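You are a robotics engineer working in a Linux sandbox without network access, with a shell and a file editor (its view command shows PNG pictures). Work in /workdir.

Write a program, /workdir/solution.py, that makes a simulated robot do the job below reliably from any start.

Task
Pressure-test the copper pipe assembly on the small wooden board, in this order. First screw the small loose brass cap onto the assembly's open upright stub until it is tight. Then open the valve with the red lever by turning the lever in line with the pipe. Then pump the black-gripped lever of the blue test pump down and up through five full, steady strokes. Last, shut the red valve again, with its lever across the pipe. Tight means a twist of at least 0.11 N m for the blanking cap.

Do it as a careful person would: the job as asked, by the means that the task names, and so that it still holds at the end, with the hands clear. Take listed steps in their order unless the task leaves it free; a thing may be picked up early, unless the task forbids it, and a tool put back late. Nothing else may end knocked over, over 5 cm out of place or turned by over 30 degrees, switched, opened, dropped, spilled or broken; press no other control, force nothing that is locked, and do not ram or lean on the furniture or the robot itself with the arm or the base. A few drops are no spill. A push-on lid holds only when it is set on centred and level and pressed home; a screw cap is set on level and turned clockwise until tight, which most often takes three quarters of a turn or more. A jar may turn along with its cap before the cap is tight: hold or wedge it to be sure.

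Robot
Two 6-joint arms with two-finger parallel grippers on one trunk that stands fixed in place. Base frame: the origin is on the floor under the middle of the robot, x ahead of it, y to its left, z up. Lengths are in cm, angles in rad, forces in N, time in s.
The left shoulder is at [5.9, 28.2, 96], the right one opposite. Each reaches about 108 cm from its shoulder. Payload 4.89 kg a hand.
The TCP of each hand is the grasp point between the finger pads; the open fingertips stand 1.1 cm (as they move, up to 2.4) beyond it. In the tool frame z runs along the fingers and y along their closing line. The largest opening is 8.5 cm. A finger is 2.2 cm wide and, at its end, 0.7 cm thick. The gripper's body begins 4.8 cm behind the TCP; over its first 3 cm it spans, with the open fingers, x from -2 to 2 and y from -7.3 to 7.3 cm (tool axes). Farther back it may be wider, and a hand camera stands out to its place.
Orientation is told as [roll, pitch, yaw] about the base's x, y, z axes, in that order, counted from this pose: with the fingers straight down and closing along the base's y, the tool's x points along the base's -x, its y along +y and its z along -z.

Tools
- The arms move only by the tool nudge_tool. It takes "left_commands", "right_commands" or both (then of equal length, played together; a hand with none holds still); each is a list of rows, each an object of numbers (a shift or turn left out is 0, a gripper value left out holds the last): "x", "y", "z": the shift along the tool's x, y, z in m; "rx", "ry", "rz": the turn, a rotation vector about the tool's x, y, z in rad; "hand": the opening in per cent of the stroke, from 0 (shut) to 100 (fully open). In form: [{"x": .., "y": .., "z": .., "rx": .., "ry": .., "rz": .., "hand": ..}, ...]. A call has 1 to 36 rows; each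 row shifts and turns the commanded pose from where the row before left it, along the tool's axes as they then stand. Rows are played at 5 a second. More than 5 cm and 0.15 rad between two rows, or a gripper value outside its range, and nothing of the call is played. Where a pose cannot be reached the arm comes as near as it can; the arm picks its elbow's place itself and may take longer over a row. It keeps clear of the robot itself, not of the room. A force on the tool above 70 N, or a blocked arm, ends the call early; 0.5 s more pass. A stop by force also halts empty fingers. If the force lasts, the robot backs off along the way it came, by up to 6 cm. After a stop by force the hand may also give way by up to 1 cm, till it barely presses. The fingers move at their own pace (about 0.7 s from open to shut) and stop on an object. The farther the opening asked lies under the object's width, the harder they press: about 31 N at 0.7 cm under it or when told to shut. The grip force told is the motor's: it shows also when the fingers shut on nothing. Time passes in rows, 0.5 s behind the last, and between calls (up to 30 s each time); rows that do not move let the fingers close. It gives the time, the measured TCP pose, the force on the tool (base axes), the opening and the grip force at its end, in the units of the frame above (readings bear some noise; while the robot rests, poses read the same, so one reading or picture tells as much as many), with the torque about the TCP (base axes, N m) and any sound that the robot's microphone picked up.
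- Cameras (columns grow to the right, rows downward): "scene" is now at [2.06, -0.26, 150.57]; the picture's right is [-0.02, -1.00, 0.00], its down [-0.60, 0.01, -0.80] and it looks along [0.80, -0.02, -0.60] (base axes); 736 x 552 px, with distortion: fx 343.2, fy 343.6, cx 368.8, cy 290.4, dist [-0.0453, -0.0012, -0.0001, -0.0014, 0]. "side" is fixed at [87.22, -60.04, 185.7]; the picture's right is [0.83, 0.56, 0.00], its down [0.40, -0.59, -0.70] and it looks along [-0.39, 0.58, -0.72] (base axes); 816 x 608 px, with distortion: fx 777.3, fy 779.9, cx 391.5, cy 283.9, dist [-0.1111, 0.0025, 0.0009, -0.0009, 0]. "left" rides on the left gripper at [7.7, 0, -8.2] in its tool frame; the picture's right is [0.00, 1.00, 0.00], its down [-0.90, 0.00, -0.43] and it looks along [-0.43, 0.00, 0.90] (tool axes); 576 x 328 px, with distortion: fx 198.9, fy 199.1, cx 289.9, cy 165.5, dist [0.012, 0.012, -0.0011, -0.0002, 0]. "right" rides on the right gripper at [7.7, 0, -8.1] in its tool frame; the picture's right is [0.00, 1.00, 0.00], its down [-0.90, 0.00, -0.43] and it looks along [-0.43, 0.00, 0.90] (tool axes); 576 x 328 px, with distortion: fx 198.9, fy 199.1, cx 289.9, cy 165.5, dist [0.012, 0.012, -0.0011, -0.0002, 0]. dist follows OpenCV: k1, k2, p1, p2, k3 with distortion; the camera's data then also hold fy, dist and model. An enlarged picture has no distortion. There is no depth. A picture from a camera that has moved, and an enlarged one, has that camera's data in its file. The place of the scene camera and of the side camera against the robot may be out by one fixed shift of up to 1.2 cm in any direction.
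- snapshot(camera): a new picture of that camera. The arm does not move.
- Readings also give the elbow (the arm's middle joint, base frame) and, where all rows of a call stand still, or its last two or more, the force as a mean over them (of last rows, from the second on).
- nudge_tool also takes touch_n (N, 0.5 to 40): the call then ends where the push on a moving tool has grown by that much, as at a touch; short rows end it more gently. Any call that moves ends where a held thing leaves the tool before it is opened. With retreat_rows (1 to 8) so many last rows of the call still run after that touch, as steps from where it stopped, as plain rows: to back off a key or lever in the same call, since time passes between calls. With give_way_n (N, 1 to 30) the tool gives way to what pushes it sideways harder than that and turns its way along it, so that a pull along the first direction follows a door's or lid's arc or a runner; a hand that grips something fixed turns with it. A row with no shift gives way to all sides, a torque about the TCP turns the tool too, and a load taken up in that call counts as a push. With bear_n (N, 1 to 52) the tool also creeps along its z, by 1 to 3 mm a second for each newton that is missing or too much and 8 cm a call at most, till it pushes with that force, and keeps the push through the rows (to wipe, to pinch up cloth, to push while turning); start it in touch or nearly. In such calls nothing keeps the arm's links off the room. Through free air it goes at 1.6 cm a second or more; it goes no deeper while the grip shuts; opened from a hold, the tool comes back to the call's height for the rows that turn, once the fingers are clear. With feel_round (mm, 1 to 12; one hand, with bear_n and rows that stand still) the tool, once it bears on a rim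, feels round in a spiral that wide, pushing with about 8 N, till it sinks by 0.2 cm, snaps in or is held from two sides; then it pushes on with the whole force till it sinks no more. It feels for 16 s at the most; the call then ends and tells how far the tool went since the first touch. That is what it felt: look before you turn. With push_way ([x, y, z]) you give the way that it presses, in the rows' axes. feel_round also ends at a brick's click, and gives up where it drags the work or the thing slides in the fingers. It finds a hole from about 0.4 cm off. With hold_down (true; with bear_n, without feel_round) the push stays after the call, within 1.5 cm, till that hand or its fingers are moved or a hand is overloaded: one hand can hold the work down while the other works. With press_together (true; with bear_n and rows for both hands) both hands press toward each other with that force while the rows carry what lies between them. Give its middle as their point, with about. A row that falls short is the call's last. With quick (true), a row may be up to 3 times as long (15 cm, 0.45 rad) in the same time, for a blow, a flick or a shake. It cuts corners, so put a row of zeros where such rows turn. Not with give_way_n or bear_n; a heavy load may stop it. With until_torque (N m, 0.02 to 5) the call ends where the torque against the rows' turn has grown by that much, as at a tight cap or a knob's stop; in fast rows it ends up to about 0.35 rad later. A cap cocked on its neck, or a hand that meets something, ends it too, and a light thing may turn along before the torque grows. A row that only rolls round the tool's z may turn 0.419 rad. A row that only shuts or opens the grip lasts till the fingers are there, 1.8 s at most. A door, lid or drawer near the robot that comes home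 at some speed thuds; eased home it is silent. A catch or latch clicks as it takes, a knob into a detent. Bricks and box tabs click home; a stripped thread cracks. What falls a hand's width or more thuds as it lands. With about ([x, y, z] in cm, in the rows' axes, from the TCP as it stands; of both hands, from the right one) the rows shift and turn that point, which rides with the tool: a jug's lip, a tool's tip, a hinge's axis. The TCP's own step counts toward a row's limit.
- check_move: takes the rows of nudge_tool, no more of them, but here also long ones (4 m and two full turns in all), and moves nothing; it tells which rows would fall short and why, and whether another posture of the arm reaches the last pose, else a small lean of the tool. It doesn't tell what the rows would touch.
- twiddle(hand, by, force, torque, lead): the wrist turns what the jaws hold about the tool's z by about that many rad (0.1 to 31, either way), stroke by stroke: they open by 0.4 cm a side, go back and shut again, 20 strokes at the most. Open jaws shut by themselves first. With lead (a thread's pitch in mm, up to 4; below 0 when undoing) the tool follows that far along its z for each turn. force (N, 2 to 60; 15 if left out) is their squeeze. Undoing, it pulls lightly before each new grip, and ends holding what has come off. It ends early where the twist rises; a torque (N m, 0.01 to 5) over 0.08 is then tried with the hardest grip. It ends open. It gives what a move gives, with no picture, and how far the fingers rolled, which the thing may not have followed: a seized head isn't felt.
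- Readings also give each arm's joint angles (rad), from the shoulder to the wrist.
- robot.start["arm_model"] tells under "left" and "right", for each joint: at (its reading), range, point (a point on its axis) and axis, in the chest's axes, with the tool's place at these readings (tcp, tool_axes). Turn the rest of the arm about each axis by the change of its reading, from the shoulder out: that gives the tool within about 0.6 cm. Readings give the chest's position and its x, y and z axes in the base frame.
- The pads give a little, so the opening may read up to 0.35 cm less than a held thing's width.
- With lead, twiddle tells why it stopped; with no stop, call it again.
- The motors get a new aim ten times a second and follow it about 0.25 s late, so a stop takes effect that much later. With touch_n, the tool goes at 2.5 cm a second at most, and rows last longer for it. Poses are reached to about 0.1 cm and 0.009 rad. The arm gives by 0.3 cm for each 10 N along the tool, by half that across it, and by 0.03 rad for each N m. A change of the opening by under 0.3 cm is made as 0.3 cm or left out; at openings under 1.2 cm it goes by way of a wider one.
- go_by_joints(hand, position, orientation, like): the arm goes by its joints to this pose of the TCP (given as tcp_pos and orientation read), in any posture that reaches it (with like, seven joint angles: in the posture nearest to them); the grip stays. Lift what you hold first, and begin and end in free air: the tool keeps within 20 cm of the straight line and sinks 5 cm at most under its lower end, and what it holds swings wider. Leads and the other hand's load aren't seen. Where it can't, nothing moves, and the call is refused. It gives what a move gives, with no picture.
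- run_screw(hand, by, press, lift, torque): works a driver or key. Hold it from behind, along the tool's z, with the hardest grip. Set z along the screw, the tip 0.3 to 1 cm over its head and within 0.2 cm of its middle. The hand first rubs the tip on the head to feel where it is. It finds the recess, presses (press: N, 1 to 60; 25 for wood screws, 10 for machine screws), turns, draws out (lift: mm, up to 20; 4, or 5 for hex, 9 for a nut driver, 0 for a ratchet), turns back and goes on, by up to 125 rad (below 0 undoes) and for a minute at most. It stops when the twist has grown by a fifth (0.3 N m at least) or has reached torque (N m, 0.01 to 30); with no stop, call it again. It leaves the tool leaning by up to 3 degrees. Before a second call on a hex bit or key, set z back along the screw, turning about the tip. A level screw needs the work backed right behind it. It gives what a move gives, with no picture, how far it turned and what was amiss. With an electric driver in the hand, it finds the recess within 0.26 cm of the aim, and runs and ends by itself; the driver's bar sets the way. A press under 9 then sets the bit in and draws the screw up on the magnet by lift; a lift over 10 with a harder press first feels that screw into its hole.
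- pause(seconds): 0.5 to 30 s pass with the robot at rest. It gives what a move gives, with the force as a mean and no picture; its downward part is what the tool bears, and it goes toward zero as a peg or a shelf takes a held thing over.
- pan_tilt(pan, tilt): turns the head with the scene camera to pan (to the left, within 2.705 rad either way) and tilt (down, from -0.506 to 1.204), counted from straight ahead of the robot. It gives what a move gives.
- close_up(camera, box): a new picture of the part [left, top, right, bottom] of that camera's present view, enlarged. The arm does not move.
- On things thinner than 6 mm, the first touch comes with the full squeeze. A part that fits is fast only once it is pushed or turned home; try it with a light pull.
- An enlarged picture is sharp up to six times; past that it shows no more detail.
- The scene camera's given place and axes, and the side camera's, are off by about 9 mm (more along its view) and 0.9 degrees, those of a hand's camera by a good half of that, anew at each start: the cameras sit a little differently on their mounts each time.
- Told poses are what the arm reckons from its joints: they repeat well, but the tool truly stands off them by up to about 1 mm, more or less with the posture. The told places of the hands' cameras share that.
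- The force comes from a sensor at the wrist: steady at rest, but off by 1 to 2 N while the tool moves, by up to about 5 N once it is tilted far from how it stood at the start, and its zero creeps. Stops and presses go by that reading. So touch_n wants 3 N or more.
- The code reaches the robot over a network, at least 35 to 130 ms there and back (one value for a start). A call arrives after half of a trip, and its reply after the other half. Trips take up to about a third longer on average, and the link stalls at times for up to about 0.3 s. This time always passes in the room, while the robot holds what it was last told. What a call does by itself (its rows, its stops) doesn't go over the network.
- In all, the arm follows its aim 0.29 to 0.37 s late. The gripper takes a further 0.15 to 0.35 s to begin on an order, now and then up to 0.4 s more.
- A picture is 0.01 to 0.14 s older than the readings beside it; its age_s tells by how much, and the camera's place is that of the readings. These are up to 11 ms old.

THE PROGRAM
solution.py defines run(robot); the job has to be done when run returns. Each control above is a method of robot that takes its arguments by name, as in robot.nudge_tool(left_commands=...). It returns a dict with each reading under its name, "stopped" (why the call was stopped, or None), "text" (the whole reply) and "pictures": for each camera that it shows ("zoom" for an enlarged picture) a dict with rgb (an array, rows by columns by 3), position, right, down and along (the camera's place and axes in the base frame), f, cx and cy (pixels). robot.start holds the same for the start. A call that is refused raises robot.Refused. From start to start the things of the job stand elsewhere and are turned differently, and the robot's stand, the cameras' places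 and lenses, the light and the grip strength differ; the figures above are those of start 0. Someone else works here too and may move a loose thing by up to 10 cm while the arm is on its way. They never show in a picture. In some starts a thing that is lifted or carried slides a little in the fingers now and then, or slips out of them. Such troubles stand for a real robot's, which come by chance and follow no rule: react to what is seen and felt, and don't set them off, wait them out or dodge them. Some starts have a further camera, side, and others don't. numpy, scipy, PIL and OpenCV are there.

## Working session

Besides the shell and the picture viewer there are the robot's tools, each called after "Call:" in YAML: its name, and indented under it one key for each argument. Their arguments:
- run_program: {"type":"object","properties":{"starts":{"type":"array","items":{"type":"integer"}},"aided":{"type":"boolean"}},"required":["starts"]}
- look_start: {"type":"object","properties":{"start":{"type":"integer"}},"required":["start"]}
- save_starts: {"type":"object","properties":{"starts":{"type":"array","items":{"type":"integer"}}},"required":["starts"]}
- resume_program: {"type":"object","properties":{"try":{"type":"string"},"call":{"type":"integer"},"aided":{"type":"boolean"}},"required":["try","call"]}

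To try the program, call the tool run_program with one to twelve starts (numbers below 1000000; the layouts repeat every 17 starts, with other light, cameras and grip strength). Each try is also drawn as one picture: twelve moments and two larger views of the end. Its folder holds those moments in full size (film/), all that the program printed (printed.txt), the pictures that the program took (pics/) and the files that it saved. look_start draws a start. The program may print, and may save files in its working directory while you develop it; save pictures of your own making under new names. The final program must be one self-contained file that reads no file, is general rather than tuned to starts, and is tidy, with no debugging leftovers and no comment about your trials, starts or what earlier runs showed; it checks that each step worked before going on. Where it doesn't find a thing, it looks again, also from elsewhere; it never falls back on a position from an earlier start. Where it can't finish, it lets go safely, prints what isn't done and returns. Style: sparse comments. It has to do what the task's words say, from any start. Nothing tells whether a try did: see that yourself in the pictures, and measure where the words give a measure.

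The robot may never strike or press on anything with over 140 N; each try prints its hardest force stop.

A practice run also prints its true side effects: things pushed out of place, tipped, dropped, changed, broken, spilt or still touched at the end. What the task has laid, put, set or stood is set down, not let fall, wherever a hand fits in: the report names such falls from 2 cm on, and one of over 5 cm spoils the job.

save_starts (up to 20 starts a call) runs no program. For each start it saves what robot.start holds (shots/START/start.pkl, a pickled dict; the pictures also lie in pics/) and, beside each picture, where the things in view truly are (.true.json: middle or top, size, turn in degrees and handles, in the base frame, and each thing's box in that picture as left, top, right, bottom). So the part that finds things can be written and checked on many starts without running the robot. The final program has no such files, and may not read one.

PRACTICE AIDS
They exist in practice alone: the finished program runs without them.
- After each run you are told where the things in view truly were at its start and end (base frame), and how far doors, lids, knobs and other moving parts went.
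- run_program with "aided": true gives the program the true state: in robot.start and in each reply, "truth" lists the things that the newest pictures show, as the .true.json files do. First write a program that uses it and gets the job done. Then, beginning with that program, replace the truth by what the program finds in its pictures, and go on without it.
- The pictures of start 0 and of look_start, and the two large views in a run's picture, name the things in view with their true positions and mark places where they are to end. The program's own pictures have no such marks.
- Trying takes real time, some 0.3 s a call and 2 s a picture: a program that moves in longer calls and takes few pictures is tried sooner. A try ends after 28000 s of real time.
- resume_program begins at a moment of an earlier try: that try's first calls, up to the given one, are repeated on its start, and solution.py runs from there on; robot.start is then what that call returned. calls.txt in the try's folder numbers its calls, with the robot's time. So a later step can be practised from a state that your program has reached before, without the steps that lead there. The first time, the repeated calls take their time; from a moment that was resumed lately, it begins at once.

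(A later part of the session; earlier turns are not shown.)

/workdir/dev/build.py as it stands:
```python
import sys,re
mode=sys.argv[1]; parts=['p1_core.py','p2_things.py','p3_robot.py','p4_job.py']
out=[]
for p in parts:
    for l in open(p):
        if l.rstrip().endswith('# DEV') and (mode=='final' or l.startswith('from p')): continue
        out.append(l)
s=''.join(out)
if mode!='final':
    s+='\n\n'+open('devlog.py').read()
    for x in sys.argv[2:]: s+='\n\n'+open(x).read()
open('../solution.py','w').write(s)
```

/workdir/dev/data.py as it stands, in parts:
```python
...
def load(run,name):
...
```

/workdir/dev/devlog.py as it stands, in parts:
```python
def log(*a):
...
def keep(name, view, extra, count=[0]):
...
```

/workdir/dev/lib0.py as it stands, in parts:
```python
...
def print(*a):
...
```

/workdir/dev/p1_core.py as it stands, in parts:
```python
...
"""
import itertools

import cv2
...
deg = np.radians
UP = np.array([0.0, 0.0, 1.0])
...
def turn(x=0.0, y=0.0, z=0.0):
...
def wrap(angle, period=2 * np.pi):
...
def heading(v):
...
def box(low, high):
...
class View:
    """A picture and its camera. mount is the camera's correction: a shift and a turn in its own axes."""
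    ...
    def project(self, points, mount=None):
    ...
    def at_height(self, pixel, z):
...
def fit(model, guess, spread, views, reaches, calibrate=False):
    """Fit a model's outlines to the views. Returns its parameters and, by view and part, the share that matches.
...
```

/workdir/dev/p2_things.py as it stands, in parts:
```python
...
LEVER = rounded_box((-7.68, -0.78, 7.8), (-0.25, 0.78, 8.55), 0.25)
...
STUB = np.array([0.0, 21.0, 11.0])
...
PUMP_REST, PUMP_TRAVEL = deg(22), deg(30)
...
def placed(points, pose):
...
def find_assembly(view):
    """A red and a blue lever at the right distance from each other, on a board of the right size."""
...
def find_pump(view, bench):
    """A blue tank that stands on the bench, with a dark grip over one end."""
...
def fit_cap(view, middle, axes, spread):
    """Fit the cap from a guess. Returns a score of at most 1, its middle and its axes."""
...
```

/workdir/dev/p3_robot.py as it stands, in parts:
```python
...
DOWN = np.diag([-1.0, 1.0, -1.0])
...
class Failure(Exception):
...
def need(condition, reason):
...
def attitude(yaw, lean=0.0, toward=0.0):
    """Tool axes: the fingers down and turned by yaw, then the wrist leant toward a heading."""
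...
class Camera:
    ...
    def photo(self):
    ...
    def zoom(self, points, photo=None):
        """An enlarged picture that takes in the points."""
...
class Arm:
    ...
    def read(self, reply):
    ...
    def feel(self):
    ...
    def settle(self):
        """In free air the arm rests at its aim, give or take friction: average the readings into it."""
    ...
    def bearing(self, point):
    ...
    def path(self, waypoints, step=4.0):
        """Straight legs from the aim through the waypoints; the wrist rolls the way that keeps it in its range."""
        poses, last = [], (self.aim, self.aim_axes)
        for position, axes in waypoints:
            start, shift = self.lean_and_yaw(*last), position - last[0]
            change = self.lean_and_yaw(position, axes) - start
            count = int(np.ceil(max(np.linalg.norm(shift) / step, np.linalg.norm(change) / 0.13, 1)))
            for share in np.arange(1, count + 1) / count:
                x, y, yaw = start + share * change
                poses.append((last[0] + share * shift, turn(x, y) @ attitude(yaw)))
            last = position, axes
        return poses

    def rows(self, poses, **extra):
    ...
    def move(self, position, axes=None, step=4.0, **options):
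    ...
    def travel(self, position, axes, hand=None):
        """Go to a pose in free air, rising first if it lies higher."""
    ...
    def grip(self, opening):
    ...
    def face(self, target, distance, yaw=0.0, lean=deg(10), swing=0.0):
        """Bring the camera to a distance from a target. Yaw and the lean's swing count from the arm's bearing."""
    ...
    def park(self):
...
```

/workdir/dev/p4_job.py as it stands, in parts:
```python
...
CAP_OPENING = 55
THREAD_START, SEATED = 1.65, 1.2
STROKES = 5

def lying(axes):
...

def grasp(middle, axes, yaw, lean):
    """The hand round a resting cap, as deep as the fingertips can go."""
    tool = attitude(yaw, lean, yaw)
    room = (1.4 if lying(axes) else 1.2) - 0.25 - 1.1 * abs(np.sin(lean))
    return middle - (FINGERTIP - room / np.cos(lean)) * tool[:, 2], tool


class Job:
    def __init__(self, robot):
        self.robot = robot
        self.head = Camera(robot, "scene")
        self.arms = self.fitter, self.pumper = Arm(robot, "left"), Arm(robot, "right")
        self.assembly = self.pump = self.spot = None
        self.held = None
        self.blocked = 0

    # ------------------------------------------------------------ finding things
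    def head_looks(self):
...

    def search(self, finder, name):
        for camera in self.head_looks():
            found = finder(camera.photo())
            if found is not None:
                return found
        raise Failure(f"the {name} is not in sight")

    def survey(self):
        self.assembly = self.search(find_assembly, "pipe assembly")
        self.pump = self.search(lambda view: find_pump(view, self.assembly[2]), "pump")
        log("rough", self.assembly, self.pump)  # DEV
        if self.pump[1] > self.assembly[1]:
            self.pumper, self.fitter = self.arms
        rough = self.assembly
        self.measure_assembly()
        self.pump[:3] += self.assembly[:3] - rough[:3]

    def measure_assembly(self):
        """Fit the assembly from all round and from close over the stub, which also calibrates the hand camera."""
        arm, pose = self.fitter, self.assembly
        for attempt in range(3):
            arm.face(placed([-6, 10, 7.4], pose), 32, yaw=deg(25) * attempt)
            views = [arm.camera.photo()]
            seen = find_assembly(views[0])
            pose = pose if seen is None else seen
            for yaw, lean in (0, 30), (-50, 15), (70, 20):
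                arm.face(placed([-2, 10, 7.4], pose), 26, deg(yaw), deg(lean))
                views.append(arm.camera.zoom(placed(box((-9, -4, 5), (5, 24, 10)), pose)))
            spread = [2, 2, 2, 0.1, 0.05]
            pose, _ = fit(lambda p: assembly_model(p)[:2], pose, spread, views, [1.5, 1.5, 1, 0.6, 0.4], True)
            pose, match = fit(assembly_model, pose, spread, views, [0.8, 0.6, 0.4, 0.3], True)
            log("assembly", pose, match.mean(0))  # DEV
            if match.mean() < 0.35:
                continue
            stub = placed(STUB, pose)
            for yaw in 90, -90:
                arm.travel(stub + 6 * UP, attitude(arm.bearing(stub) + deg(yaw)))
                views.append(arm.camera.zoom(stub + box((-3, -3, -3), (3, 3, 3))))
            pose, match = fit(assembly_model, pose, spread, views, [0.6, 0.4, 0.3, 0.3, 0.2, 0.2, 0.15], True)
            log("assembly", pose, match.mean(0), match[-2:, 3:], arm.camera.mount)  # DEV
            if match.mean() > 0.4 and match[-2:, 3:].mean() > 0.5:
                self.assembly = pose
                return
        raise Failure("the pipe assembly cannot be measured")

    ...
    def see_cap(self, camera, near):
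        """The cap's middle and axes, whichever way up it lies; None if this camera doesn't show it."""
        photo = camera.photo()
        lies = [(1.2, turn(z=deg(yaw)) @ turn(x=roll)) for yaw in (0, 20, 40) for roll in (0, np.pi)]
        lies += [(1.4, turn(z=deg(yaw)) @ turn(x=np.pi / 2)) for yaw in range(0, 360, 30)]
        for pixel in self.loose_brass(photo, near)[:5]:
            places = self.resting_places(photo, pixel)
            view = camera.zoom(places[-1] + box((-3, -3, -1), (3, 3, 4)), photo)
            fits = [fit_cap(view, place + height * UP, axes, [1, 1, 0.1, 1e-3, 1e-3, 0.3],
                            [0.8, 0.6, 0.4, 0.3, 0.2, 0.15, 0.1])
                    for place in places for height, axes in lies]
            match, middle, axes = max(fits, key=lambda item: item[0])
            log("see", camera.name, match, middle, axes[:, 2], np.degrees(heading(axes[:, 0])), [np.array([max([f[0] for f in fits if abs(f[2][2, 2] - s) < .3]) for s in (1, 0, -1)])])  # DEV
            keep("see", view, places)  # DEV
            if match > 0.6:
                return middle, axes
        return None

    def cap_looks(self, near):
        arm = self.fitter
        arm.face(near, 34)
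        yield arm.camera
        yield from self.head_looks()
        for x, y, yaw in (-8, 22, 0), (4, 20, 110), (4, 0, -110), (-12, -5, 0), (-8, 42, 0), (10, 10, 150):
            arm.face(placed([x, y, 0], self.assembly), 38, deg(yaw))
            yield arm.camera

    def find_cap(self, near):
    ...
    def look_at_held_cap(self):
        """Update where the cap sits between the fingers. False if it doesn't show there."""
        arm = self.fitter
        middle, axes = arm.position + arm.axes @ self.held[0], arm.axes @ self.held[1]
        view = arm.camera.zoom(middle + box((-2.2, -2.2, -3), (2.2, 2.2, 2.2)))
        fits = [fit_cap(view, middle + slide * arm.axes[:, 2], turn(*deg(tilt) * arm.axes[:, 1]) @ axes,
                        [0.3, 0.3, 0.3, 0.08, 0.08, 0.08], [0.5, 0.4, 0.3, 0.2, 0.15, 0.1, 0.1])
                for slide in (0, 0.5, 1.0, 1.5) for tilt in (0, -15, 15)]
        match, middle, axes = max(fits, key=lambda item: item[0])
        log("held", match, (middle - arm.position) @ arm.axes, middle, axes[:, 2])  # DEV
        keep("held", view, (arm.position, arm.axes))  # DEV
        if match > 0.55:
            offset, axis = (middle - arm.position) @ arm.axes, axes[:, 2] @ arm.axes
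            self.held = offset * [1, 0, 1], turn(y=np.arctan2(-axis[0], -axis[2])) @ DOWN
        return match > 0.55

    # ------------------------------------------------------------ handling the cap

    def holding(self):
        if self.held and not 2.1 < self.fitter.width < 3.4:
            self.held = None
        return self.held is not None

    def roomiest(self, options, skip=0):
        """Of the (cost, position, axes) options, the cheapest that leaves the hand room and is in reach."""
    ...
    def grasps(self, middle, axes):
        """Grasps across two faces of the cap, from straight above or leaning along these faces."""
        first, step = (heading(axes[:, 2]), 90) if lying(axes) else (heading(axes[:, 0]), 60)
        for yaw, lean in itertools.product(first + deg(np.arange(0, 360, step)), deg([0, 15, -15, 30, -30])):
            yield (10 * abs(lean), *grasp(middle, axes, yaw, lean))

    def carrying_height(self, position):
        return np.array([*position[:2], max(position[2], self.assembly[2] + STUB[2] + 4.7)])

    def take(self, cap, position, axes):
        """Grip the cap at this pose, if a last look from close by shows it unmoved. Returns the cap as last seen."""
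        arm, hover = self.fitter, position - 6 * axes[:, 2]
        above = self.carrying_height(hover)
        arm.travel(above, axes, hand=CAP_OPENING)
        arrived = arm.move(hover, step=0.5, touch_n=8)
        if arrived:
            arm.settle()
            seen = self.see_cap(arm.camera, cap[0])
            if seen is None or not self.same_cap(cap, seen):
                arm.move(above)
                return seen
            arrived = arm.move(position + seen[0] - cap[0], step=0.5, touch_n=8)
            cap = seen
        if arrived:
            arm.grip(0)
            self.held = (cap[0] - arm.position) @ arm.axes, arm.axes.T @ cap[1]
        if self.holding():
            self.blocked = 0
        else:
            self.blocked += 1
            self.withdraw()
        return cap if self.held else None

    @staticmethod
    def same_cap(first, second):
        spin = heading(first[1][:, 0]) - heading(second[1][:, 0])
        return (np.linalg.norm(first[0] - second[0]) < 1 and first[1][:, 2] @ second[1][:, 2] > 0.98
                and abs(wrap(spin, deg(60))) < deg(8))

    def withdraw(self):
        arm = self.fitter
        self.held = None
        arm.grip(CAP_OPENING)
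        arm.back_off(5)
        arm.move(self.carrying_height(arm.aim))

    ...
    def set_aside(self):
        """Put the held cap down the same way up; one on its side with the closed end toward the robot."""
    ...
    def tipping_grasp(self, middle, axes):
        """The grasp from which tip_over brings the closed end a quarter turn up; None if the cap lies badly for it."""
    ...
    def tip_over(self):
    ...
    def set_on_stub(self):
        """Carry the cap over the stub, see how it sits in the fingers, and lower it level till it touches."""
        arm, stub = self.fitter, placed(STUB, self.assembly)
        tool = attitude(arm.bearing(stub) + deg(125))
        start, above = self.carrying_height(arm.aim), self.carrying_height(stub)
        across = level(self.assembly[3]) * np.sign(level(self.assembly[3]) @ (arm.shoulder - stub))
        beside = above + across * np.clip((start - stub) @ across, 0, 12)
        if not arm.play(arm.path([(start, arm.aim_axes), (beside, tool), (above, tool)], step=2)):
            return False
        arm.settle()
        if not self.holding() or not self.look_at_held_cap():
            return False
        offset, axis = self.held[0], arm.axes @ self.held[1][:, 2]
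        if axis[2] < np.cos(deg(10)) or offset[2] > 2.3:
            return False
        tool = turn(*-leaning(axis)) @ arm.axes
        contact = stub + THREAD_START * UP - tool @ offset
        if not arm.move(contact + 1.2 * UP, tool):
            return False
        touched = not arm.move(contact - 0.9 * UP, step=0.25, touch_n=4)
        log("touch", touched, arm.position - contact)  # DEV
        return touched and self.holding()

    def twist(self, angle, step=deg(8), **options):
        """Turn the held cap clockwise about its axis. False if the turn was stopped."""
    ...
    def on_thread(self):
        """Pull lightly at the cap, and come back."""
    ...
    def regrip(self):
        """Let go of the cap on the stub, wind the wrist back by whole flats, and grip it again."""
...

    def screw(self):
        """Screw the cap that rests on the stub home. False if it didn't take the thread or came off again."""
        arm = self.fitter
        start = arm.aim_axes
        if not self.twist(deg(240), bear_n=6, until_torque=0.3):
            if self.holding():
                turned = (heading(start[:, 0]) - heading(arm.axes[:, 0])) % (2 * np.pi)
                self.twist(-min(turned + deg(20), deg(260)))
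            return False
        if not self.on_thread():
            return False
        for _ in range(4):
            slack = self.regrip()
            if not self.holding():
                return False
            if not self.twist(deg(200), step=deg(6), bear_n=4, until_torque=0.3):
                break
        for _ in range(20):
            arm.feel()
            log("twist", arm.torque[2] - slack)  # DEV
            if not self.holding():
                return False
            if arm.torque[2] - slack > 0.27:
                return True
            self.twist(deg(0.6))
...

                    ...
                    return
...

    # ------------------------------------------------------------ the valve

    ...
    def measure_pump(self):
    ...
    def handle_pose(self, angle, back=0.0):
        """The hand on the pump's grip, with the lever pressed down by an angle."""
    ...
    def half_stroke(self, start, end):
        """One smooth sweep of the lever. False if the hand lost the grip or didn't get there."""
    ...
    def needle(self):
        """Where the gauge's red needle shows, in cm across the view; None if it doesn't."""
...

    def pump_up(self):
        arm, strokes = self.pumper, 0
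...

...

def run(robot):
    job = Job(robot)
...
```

View /workdir/pics/a.png

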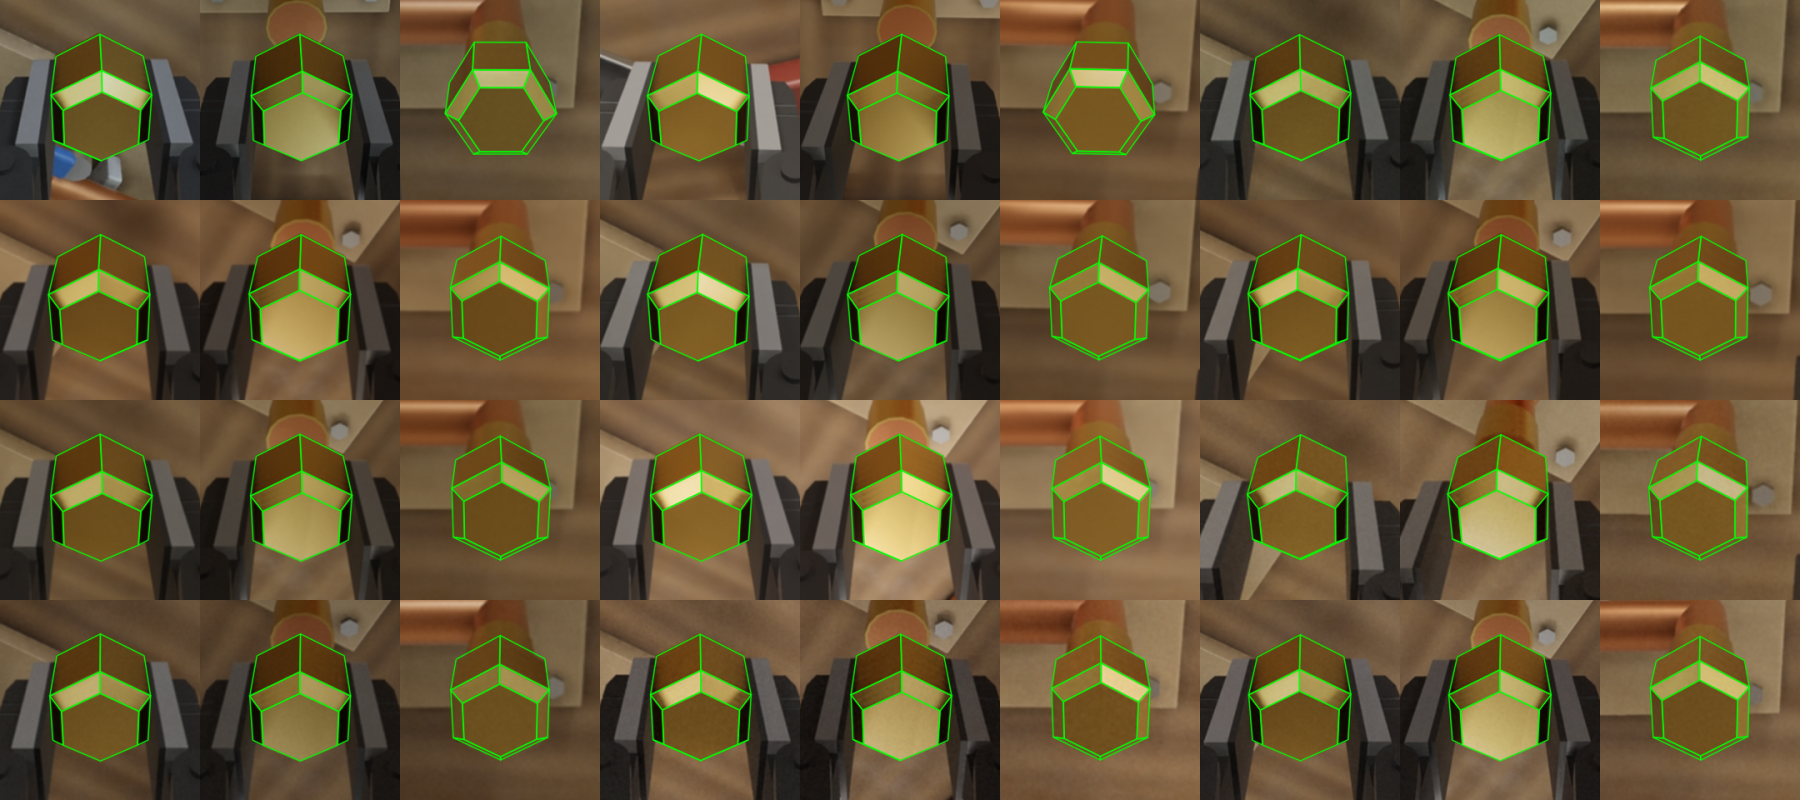

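```bash
cd /workdir/dev; python - <<'E'
s=open('p4_job.py').read()
def rep(a,b):
    global s
    assert s.count(a)==1,(s.count(a),a)
    s=s.replace(a,b)
def between(a,b,new):
    global s
    i=s.index(a); j=s.index(b,i); s=s[:i]+new+s[j:]

between('    def search(self','    def measure_assembly','''    def search(self, finder, name):
        for camera in self.head_looks():
            view = camera.photo()
            found = finder(view)
            if found is not None:
                return found, view
        raise Failure(f"the {name} is not in sight")

    def survey(self):
        rough, view = self.search(find_assembly, "pipe assembly")
        self.pump, _ = self.search(lambda picture: find_pump(picture, rough[2]), "pump")
        log("rough", rough, self.pump)  # DEV
        if self.pump[1] > rough[1]:
            self.pumper, self.fitter = self.arms
        self.assembly = self.measure_assembly(rough)
        self.pump[:3] += self.assembly[:3] - rough[:3]
        # The measured assembly is the landmark that corrects the head camera's mount.
        _, match = fit(assembly_model, self.assembly, [1e-3] * 5, [view], [5, 4, 3, 2, 1.5, 1, 0.6], True)  
        log("head", match, self.head.mount)  # DEV

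''')
rep('''    def measure_assembly(self):''','''    def measure_assembly(self, pose):''')
rep('''        arm, pose = self.fitter, self.assembly
        for attempt in range(3):
            arm.face(placed([-6, 10, 7.4]''','''        arm = self.fitter
        for attempt in range(3):
            arm.face(placed([-6, 10, 7.4]''')
rep('''                self.assembly = pose
                return
''','''                return pose
''')
rep('''            fits = [fit_cap(view, place + height * UP, axes, [1, 1, 0.1, 1e-3, 1e-3, 0.3],
                            [0.8, 0.6, 0.4, 0.3, 0.2, 0.15, 0.1])
                    for place in places for height, axes in lies]
            match, middle, axes = max(fits, key=lambda item: item[0])
            log("see", camera.name, match, middle, axes[:, 2], np.degrees(heading(axes[:, 0])), [np.array([max([f[0] for f in fits if abs(f[2][2, 2] - s) < .3]) for s in (1, 0, -1)])])  # DEV
            keep("see", view, places)  # DEV
            if match > 0.6:
''','''            guesses = [(place + height * UP, axes) for place in places for height, axes in lies]
            score, middle, axes = best_cap(view, guesses, [1, 1, 0.1, 1e-3, 1e-3, 0.3])
            log("see", camera.name, score, middle, axes[:, 2], np.degrees(heading(axes[:, 0])))  # DEV
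            keep("see", view, places)  # DEV
            if score > 0.5:
''')
between('        fits = [fit_cap(view, middle + slide','    # ------------------------------------------------------------ handling','''        guesses = [(middle + slide * arm.axes[:, 2], turn(*deg(tilt) * arm.axes[:, 1]) @ axes)
                   for slide in (0, 0.5, 1.0, 1.5) for tilt in (0, -15, 15)]
        score, middle, axes = best_cap(view, guesses, [0.3, 0.3, 0.3, 0.08, 0.08, 0.08])
        log("held", score, (middle - arm.position) @ arm.axes, middle, axes[:, 2])  # DEV
        keep("held", view, (arm.position, arm.axes))  # DEV
        if score < 0.4:
            return False
        offset, axis = (middle - arm.position) @ arm.axes, axes[:, 2] @ arm.axes
        self.held = offset * [1, 0, 1], turn(y=np.arctan2(-axis[0], -axis[2])) @ DOWN
        return True

''')
between('        first, step = (heading','    def carrying_height','''        first, step = (heading(axes[:, 2]), 90) if lying(axes) else (heading(axes[:, 0]), 60)
        for yaw, lean in itertools.product(deg(np.arange(0, 360, step)), deg([0, 15, -15, 30, -30])):
            # Held with the camera over its closed end, a lying cap is hard to turn toward the robot.
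            awkward = lying(axes) and yaw == 0
            yield (10 * abs(lean) + 2 * awkward, *grasp(middle, axes, first + yaw, lean))

''')
between('    def take(self','    def withdraw','''    def take(self, cap, position, axes):
        """Grip the cap at this pose, if a last look from close by shows it unmoved. False if it isn't held."""
        arm, hover = self.fitter, position - 6 * axes[:, 2]
        above = self.carrying_height(hover)
        if arm.travel(above, axes, hand=CAP_OPENING) and arm.move(hover, step=0.5, touch_n=8):
            arm.settle()
            seen = self.see_cap(arm.camera, cap[0])
            if seen and same_cap(cap, seen) and arm.move(position + seen[0] - cap[0], step=0.5, touch_n=8):
                arm.grip(0)
                self.held = (seen[0] - arm.position) @ arm.axes, arm.axes.T @ seen[1]
        if self.holding():
            return True
        self.withdraw()
        return False

''')
rep('''def grasp(middle''','''def same_cap(first, second):
    """Whether two sightings (middle, axes) agree."""
    spin = wrap(heading(first[1][:, 0]) - heading(second[1][:, 0]), deg(60))
    return np.linalg.norm(first[0] - second[0]) < 1 and first[1][:, 2] @ second[1][:, 2] > 0.98 and abs(spin) < deg(8)


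def grasp(middle''')
rep('''        self.held = None
        self.blocked = 0
''','''        self.held = None  # the cap's offset and axes in the fitter's tool frame
''')
rep("if axis[2] < np.cos(deg(10)) or offset[2] > 2.3:","if axis[2] < np.cos(deg(10)):")
between('    def screw(self)','    # ------------------------------------------------------------ the valve','''    def start_thread(self):
        """Give the cap that rests on the stub its first turn. One that binds this early is crossed: wind it back."""
        arm = self.fitter
        start = heading(arm.aim_axes[:, 0])
        if self.twist(deg(240), bear_n=6, until_torque=0.3):
            return self.on_thread()
        if self.holding():
            self.twist(-wrap(start - heading(arm.axes[:, 0]) - np.pi * 0.9) - np.pi)
        return False

    def tighten(self):
        """Screw the cap home, then snug it up till the wrist feels the twist at rest. False if it doesn't."""
        arm = self.fitter
        for _ in range(4):
            slack = self.regrip()
            if not self.holding() or not self.twist(deg(200), step=deg(6), bear_n=4, until_torque=0.3):
                break
        for _ in range(20):
            arm.feel()
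            log("twist", arm.torque[2] - slack)  # DEV
            if not self.holding():
                break
            if arm.torque[2] - slack > SNUG:
                return True
            self.twist(deg(0.6))
        return False

    def cap_is_seated(self):
        arm, stub = self.fitter, placed(STUB, self.assembly)
        seat = stub + SEATED * UP
        for yaw in deg([0, 70, -70]):
            arm.travel(stub + 9 * UP, attitude(arm.bearing(stub) + yaw), hand=100)
            view = arm.camera.zoom(stub + box((-3, -3, -2), (3, 3, 4)))
            guesses = [(seat, turn(z=spin)) for spin in deg([0, 20, 40])]
            score, middle, axes = best_cap(view, guesses, [0.1, 0.1, 0.3, 0.05, 0.05, 0.3])
            log("seated", score, middle - stub, axes[:, 2])  # DEV
            if score > 0.5 and np.linalg.norm(middle - seat) < 0.3 and axes[2, 2] > np.cos(deg(6)):
                return True
        return False

    def cap_the_stub(self):
        """Each round takes the cap as it lies and brings it one step on: to its spot, upright, or onto the stub."""
        arm, stub = self.fitter, placed(STUB, self.assembly)
        near, misses = placed([0, 8, 0], self.assembly), 0
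        for _ in range(20):
            middle, axes = cap = self.find_cap(near)
            if self.spot is None:
                self.spot = np.array([*middle[:2], self.assembly[2]])
            upright = axes[2, 2] > 0.5
            tipping = None if upright or misses > 2 else self.tipping_grasp(*cap)
            taken = self.take(cap, *(tipping or self.roomiest(self.grasps(*cap), misses // 2)))
            misses = 0 if taken else misses + 1
            if taken and tipping:
                self.tip_over()
            elif taken:
                fit_to_screw = upright and arm.axes[2, 2] < -np.cos(deg(5))
                started = fit_to_screw and middle[2] > stub[2] and self.on_thread()
                if started or fit_to_screw and self.set_on_stub() and self.start_thread():
                    tight = self.tighten()
                    self.withdraw()
                    if tight and self.cap_is_seated():
                        return
                else:
                    self.set_aside()
            near = np.array([*arm.position[:2], self.assembly[2]])
        raise Failure("the cap could not be screwed on")

''')
rep('''        arm = self.fitter
        axes = arm.aim_axes @ self.held[1]
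        spins =''','''        arm = self.fitter
        if not self.holding():
            return self.withdraw()
        axes = arm.aim_axes @ self.held[1]
        spins =''')
rep("STROKES = 5","SNUG = 0.27  # N m, well over the 0.11 that counts as tight\nSTROKES = 5")
between('    def pump_up(self)','def run(robot)','''    def work_handle(self, wanted):
        """Take the grip, make up to so many strokes and let go at the top. Returns how many were made."""
        arm, made, bottom = self.pumper, 0, PUMP_TRAVEL + deg(1)
        if arm.move(*self.handle_pose(0), step=0.5, touch_n=8):
            arm.grip(0)
            while made < wanted and abs(arm.width - 2.7) < 0.4 and self.half_stroke(0, bottom):
                made += 1
                if not self.half_stroke(bottom, 0):
                    break
            arm.move(*self.handle_pose(0))
            arm.grip(80)
        arm.travel(*self.handle_pose(0, back=7))
        return made

    def pump_up(self):
        arm, strokes, needles = self.pumper, 0, []
        self.fitter.park()
        for _ in range(3):
            self.measure_pump()
            arm.travel(*self.handle_pose(0, back=7), hand=80)
            needles.append(self.needle())
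            strokes += self.work_handle(STROKES - strokes)
            if strokes == STROKES:
                break
        before, after = needles[0], self.needle()
        arm.park()
        need(strokes == STROKES, f"only {strokes} full strokes were made")
        need(before is None or after is None or np.linalg.norm(after - before) > 0.25, "the gauge shows no pressure")

    # ------------------------------------------------------------ the end

    def stand_clear(self):
        if self.holding():
            with contextlib.suppress(Failure, self.robot.Refused):
                self.set_aside()
        for arm in self.arms:
            with contextlib.suppress(self.robot.Refused):
                arm.park()


''')
open('p4_job.py','w').write(s)
s=open('p2_things.py').read()
s+='''

def best_cap(view, guesses, spread):
    return max((fit_cap(view, middle, axes, spread) for middle, axes in guesses), key=lambda found: found[0])
'''
open('p2_things.py','w').write(s)
s=open('p1_core.py').read()
s=s.replace("import itertools\n","import contextlib\nimport itertools\n")
open('p1_core.py','w').write(s)
E
sed -i 's/, True)  $/, True)/' p4_job.py
cat > t10.py <<'E'
from kept import *
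from data import *
np.set_printoptions(precision=2,suppress=True,linewidth=220)
import json
for s in range(17):
    st=pickle.load(open(f'../shots/{s}/start.pkl','rb'))
    j=json.load(open(f'../shots/{s}/pics/000_scene.true.json')); j=j if isinstance(j,list) else [x for x in j.values() if isinstance(x,list)][0]
    T={t['name']:t for t in j}; m=np.zeros(6)
    v=View(st['pictures']['scene'],m); pose=np.r_[np.array(T['test line valve']['pivot'])-[0,0,7.4],0,0]
    rough=find_assembly(v); e0=v.at_height(v.project(placed(LEVER.mean(0),rough)),98.2)-placed(LEVER.mean(0),pose)
    px=v.project(placed(LEVER.mean(0),rough))
    _,match=fit(assembly_model,pose,[1e-3]*5,[v],[5,4,3,2,1.5,1,.6],True)
    print(s,e0,v.at_height(px,98.2)-placed(LEVER.mean(0),pose),match,m)
E
python t10.py
```

```text
0 [0.7  1.26 0.03] [0.04 0.02 0.03] [[1.   1.   0.89 1.   0.9 ]] [ 0.21 -0.05  0.46 -0.    0.01 -0.  ]
1 [2.72 3.12 0.03] [-0.    0.18  0.02] [[1.   1.   0.91 0.88 0.87]] [ 0.86 -0.02 -0.58 -0.01  0.02 -0.01]
2 [-0.92  0.57  0.03] [ 0.01 -0.02  0.03] [[1.   1.   0.86 1.   1.  ]] [-0.14  0.03  0.43  0.01  0.01  0.  ]
3 [-3.5  -0.64  0.03] [-0.09 -0.05  0.03] [[1.   1.   0.7  0.83 0.92]] [-0.2  -0.37  0.    0.02 -0.01  0.  ]
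4 [ 0.79 -0.03  0.03] [ 0.05 -0.1   0.03] [[1.   1.   0.85 1.   0.77]] [-0.16  0.16  0.77 -0.    0.    0.01]
5 [-0.05  0.31  0.02] [-0.01  0.04  0.03] [[1.   1.   0.84 1.   0.98]] [-0.04 -0.04  0.1  -0.    0.   -0.  ]
6 [0.25 0.38 0.02] [ 0.01 -0.04  0.03] [[1.   1.   0.91 1.   0.99]] [-0.12  0.29  0.58 -0.    0.01  0.  ]
7 [0.58 0.68 0.03] [-0.03  0.16  0.03] [[1.   1.   0.88 0.92 0.92]] [ 0.28 -0.1  -0.31 -0.    0.   -0.02]
8 [ 1.54 -1.66  0.03] [-0.11 -0.08  0.03] [[1.   1.   0.82 0.93 0.85]] [-0.3   0.04 -0.25 -0.01 -0.01  0.01]
9 [2.   1.11 0.03] [0.05 0.04 0.03] [[1.   1.   0.88 1.   0.94]] [ 0.18  0.41 -0.11 -0.01  0.01 -0.  ]
10 [-2.13  0.19  0.03] [-0.11 -0.06  0.03] [[1.   1.   0.91 0.85 0.99]] [ 0.06 -0.31  0.03  0.01  0.    0.01]
11 [ 0.97 -0.15  0.03] [-0.02 -0.01  0.03] [[1.   1.   0.67 1.   0.92]] [-0.02  0.21 -0.06 -0.   -0.    0.  ]
12 [1.73 1.45 0.03] [0.03 0.04 0.03] [[1.   1.   0.86 0.9  0.71]] [ 0.56  0.09 -0.46 -0.01  0.01  0.  ]
13 [2.02 2.59 0.03] [ 0.11 -0.    0.03] [[1.   1.   0.84 0.92 0.8 ]] [ 0.44  0.32  0.58 -0.01  0.02  0.  ]
14 [-0.32 -0.3   0.03] [-0.03 -0.07  0.03] [[1.   1.   0.91 0.93 0.95]] [-0.1   0.21  0.11  0.   -0.    0.01]
15 [-3.56 -0.35  0.03] [-0.16 -0.02  0.03] [[1.   1.   0.86 0.91 0.92]] [ 0.06 -0.7  -0.44  0.01 -0.    0.02]
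16 [ 0.78 -0.05  0.03] [ 0.04 -0.09  0.03] [[1.   1.   0.87 0.92 0.98]] [-0.22 -0.03  0.53 -0.01  0.    0.01]
```

```bash
cd /workdir/dev; python - <<'E'
s=open('p4_job.py').read()
a='''            self.twist(-wrap(start - heading(arm.axes[:, 0]) - np.pi * 0.9) - np.pi)
'''
b='''            back = (start - heading(arm.axes[:, 0]) + deg(20)) % (2 * np.pi)
            self.twist(-back)
'''
assert a in s
open('p4_job.py','w').write(s.replace(a,b))
E
python build.py dev; python -m pyflakes ../solution.py 2>/dev/null || python -c "import ast;ast.parse(open('../solution.py').read())"
```

```text
(no output)
```

Call:
run_program:
  starts: [4,8,11,12,13,14,15,16]

```text
start 4: the program ran to its end; ended at 265 s after 176 calls; force stops 0; side effects: none; picture: runs/015_start4/film.png
truly, at the start (base frame, cm): test manifold middle [79.0, 16.5, 95.5], turned -90.0 degrees; test line valve middle [76.7, 8.0, 98.1], turned to 0.0 degrees (shut 0.0, open 90.0); test pump lever middle [76.3, -25.0, 121.9], turned to -0.0 degrees (shut 0.0, open 30.0)
truly, at the end (base frame, cm): test manifold middle [79.0, 16.5, 95.5], turned -90.0 degrees; test line valve middle [76.7, 8.0, 98.1], turned to -0.0 degrees (shut 0.0, open 90.0); test pump lever middle [76.3, -25.0, 121.9], turned to -0.0 degrees (shut 0.0, open 30.0)
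truly, parts that move: test line valve turns from 0 (shut) to 90 (open) degrees: 0 at the start, 0 to 90 on the way, -0 at the end; test pump lever turns from 0 (shut) to 30 (open) degrees: -0 at the start, -0 to 30 on the way, -0 at the end; release valve turns from 0 (shut) to 90 (open) degrees: 0 at the start, 0 to 0 on the way, 0 at the end; pipe bender lever turns from 0 (shut) to 130 (open) degrees: 0 at the start, 0 to 0 on the way, 0 at the end; spanners drawer slides from 0 (shut) to 360 (open) mm: 0 at the start, 0 to 0 on the way, 0 at the end; last length of the copper pipe turns from 0 (shut) to 45 (open) degrees: -0 at the start, -0 to -0 on the way, -0 at the end
The pressure test is done.

start 8: the program ran to its end; ended at 252 s after 158 calls; force stops 0; side effects: none; picture: runs/015_start8/film.png
truly, at the start (base frame, cm): test manifold middle [79.0, 6.5, 95.5], turned -90.0 degrees; test line valve middle [76.7, -2.0, 98.1], turned to 0.0 degrees (shut 0.0, open 90.0); test pump lever middle [76.3, -35.0, 121.9], turned to -0.0 degrees (shut 0.0, open 30.0); pipe bender lever middle [70.6, 38.1, 96.7], turned to 0.0 degrees (shut 0.0, open 130.0); release valve middle [75.0, 5.7, 98.1], turned to 0.0 degrees (shut 0.0, open 90.0); last length of the copper pipe middle [65.0, 50.0, 90.5], turned to -0.0 degrees (shut 0.0, open 45.0); blanking cap middle [66.0, 5.0, 91.2], turned -180.0 degrees
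truly, at the end (base frame, cm): test manifold middle [79.0, 6.5, 95.5], turned -90.0 degrees; test line valve middle [76.7, -2.0, 98.1], turned to -0.0 degrees (shut 0.0, open 90.0); test pump lever middle [76.3, -35.0, 121.9], turned to -0.0 degrees (shut 0.0, open 30.0)
truly, parts that move: test line valve turns from 0 (shut) to 90 (open) degrees: 0 at the start, 0 to 90 on the way, -0 at the end; test pump lever turns from 0 (shut) to 30 (open) degrees: -0 at the start, -0 to 30 on the way, -0 at the end; pipe bender lever turns from 0 (shut) to 130 (open) degrees: 0 at the start, 0 to 0 on the way, 0 at the end; release valve turns from 0 (shut) to 90 (open) degrees: 0 at the start, 0 to 0 on the way, 0 at the end; last length of the copper pipe turns from 0 (shut) to 45 (open) degrees: -0 at the start, -0 to -0 on the way, -0 at the end; spanners drawer slides from 0 (shut) to 360 (open) mm: 0 at the start, 0 to 0 on the way, 0 at the end; third length of the copper pipe turns from 0 (shut) to 45 (open) degrees: -0 at the start, -0 to -0 on the way, -0 at the end; second length of the copper pipe turns from 0 (shut) to 45 (open) degrees: -0 at the start, -0 to -0 on the way, -0 at the end
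The pressure test is done.

start 11: the program ran to its end; ended at 338 s after 215 calls; force stops 0; side effects: none; picture: runs/015_start11/film.png
truly, at the start (base frame, cm): test manifold middle [79.0, 11.5, 95.5], turned -90.0 degrees; test line valve middle [76.7, 3.0, 98.1], turned to 0.0 degrees (shut 0.0, open 90.0); test pump lever middle [76.3, -30.0, 121.9], turned to -0.0 degrees (shut 0.0, open 30.0)
truly, at the end (base frame, cm): test manifold middle [79.0, 11.5, 95.5], turned -90.0 degrees; test line valve middle [76.7, 3.0, 98.1], turned to -0.0 degrees (shut 0.0, open 90.0); test pump lever middle [76.3, -30.0, 121.9], turned to -0.0 degrees (shut 0.0, open 30.0)
truly, parts that move: test line valve turns from 0 (shut) to 90 (open) degrees: 0 at the start, 0 to 90 on the way, -0 at the end; test pump lever turns from 0 (shut) to 30 (open) degrees: -0 at the start, -0 to 30 on the way, -0 at the end; release valve turns from 0 (shut) to 90 (open) degrees: 0 at the start, 0 to 0 on the way, 0 at the end; pipe bender lever turns from 0 (shut) to 130 (open) degrees: 0 at the start, 0 to 0 on the way, 0 at the end; spanners drawer slides from 0 (shut) to 360 (open) mm: 0 at the start, 0 to 0 on the way, 0 at the end; last length of the copper pipe turns from 0 (shut) to 45 (open) degrees: -0 at the start, -0 to -0 on the way, -0 at the end; third length of the copper pipe turns from 0 (shut) to 45 (open) degrees: -0 at the start, -0 to -0 on the way, -0 at the end
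The pressure test is done.

start 12: the program ran to its end; ended at 206 s after 140 calls; force stops 0; side effects: none; picture: runs/015_start12/film.png
truly, at the start (base frame, cm): test manifold middle [74.0, 16.5, 95.5], turned -90.0 degrees; test line valve middle [71.7, 8.0, 98.1], turned to 0.0 degrees (shut 0.0, open 90.0); test pump lever middle [71.3, -25.0, 121.9], turned to -0.0 degrees (shut 0.0, open 30.0)
truly, at the end (base frame, cm): test manifold middle [74.0, 16.5, 95.5], turned -90.0 degrees; test line valve middle [71.7, 8.0, 98.1], turned to -0.0 degrees (shut 0.0, open 90.0); test pump lever middle [71.3, -25.0, 121.9], turned to -0.0 degrees (shut 0.0, open 30.0)
truly, parts that move: test line valve turns from 0 (shut) to 90 (open) degrees: 0 at the start, 0 to 90 on the way, -0 at the end; test pump lever turns from 0 (shut) to 30 (open) degrees: -0 at the start, -0 to 30 on the way, -0 at the end; release valve turns from 0 (shut) to 90 (open) degrees: 0 at the start, 0 to 0 on the way, 0 at the end; pipe bender lever turns from 0 (shut) to 130 (open) degrees: 0 at the start, 0 to 0 on the way, 0 at the end; spanners drawer slides from 0 (shut) to 360 (open) mm: 0 at the start, 0 to 0 on the way, 0 at the end; last length of the copper pipe turns from 0 (shut) to 45 (open) degrees: -0 at the start, -0 to -0 on the way, -0 at the end
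The pressure test is done.

start 13: the program ran to its end; ended at 211 s after 140 calls; force stops 0; side effects: none; picture: runs/015_start13/film.png
truly, at the start (base frame, cm): test manifold middle [74.0, 11.5, 95.5], turned -90.0 degrees; test line valve middle [71.7, 3.0, 98.1], turned to 0.0 degrees (shut 0.0, open 90.0); test pump lever middle [71.3, -30.0, 121.9], turned to -0.0 degrees (shut 0.0, open 30.0)
truly, at the end (base frame, cm): test manifold middle [74.0, 11.5, 95.5], turned -90.0 degrees; test line valve middle [71.7, 3.0, 98.1], turned to -0.0 degrees (shut 0.0, open 90.0); test pump lever middle [71.3, -30.0, 121.9], turned to -0.0 degrees (shut 0.0, open 30.0)
truly, parts that move: test line valve turns from 0 (shut) to 90 (open) degrees: 0 at the start, 0 to 90 on the way, -0 at the end; test pump lever turns from 0 (shut) to 30 (open) degrees: -0 at the start, -0 to 30 on the way, -0 at the end; release valve turns from 0 (shut) to 90 (open) degrees: 0 at the start, 0 to 0 on the way, 0 at the end; last length of the copper pipe turns from 0 (shut) to 45 (open) degrees: 0 at the start, 0 to 0 on the way, 0 at the end; pipe bender lever turns from 0 (shut) to 130 (open) degrees: 0 at the start, 0 to 0 on the way, 0 at the end; third length of the copper pipe turns from 0 (shut) to 45 (open) degrees: 0 at the start, 0 to 0 on the way, 0 at the end; second length of the copper pipe turns from 0 (shut) to 45 (open) degrees: 0 at the start, 0 to 0 on the way, 0 at the end; first length of the copper pipe turns from 0 (shut) to 45 (open) degrees: 0 at the start, 0 to 0 on the way, 0 at the end
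The pressure test is done.

start 14: the program ran to its end; ended at 219 s after 140 calls; force stops 0; side effects: none; picture: runs/015_start14/film.png
truly, at the start (base frame, cm): test manifold middle [74.0, 6.5, 95.5], turned -90.0 degrees; test line valve middle [71.7, -2.0, 98.1], turned to 0.0 degrees (shut 0.0, open 90.0); test pump lever middle [71.3, -35.0, 121.9], turned to -0.0 degrees (shut 0.0, open 30.0); pipe bender lever middle [65.6, 38.1, 96.7], turned to 0.0 degrees (shut 0.0, open 130.0); release valve middle [70.0, 5.6, 98.1], turned to 0.0 degrees (shut 0.0, open 90.0); blanking cap middle [61.0, 5.0, 91.2], turned 180.0 degrees
truly, at the end (base frame, cm): test manifold middle [74.0, 6.5, 95.5], turned -90.0 degrees; test line valve middle [71.7, -2.0, 98.1], turned to -0.0 degrees (shut 0.0, open 90.0); test pump lever middle [71.3, -35.0, 121.9], turned to -0.0 degrees (shut 0.0, open 30.0)
truly, parts that move: test line valve turns from 0 (shut) to 90 (open) degrees: 0 at the start, 0 to 90 on the way, -0 at the end; test pump lever turns from 0 (shut) to 30 (open) degrees: -0 at the start, -0 to 30 on the way, -0 at the end; pipe bender lever turns from 0 (shut) to 130 (open) degrees: 0 at the start, 0 to 0 on the way, 0 at the end; release valve turns from 0 (shut) to 90 (open) degrees: 0 at the start, 0 to 0 on the way, 0 at the end; spanners drawer slides from 0 (shut) to 360 (open) mm: 0 at the start, 0 to 0 on the way, 0 at the end
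The pressure test is done.

start 15: the program ran to its end; ended at 221 s after 140 calls; force stops 0; side effects: none; picture: runs/015_start15/film.png
truly, at the start (base frame, cm): test manifold middle [74.0, 6.5, 95.5], turned -90.0 degrees; test line valve middle [71.7, -2.0, 98.1], turned to 0.0 degrees (shut 0.0, open 90.0); test pump lever middle [71.3, -35.0, 121.9], turned to -0.0 degrees (shut 0.0, open 30.0)
truly, at the end (base frame, cm): test manifold middle [74.0, 6.5, 95.5], turned -90.0 degrees; test line valve middle [71.7, -2.0, 98.1], turned to -0.0 degrees (shut 0.0, open 90.0); test pump lever middle [71.3, -35.0, 121.9], turned to -0.0 degrees (shut 0.0, open 30.0)
truly, parts that move: test line valve turns from 0 (shut) to 90 (open) degrees: 0 at the start, 0 to 90 on the way, -0 at the end; test pump lever turns from 0 (shut) to 30 (open) degrees: -0 at the start, -0 to 30 on the way, -0 at the end; release valve turns from 0 (shut) to 90 (open) degrees: 0 at the start, 0 to 0 on the way, 0 at the end; last length of the copper pipe turns from 0 (shut) to 45 (open) degrees: -0 at the start, -0 to -0 on the way, -0 at the end; pipe bender lever turns from 0 (shut) to 130 (open) degrees: 0 at the start, 0 to 0 on the way, 0 at the end; third length of the copper pipe turns from 0 (shut) to 45 (open) degrees: -0 at the start, -0 to -0 on the way, -0 at the end; second length of the copper pipe turns from 0 (shut) to 45 (open) degrees: -0 at the start, -0 to -0 on the way, -0 at the end; first length of the copper pipe turns from 0 (shut) to 45 (open) degrees: 0 at the start, 0 to 0 on the way, 0 at the end
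The pressure test is done.

start 16: the program ran to its end; ended at 212 s after 140 calls; force stops 0; side effects: none; picture: runs/015_start16/film.png
truly, at the start (base frame, cm): test manifold middle [74.0, 11.5, 95.5], turned -90.0 degrees; test line valve middle [71.7, 3.0, 98.1], turned to 0.0 degrees (shut 0.0, open 90.0); test pump lever middle [71.3, -30.0, 121.9], turned to -0.0 degrees (shut 0.0, open 30.0)
truly, at the end (base frame, cm): test manifold middle [74.0, 11.5, 95.5], turned -90.0 degrees; test line valve middle [71.7, 3.0, 98.1], turned to -0.0 degrees (shut 0.0, open 90.0); test pump lever middle [71.3, -30.0, 121.9], turned to -0.0 degrees (shut 0.0, open 30.0)
truly, parts that move: test line valve turns from 0 (shut) to 90 (open) degrees: 0 at the start, 0 to 90 on the way, -0 at the end; test pump lever turns from 0 (shut) to 30 (open) degrees: -0 at the start, -0 to 30 on the way, -0 at the end; release valve turns from 0 (shut) to 90 (open) degrees: 0 at the start, 0 to 0 on the way, 0 at the end; last length of the copper pipe turns from 0 (shut) to 45 (open) degrees: 0 at the start, 0 to 0 on the way, 0 at the end; pipe bender lever turns from 0 (shut) to 130 (open) degrees: 0 at the start, 0 to 0 on the way, 0 at the end; third length of the copper pipe turns from 0 (shut) to 45 (open) degrees: 0 at the start, 0 to 0 on the way, 0 at the end; second length of the copper pipe turns from 0 (shut) to 45 (open) degrees: 0 at the start, 0 to 0 on the way, 0 at the end; first length of the copper pipe turns from 0 (shut) to 45 (open) degrees: 0 at the start, 0 to 0 on the way, 0 at the end
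The pressure test is done.
```

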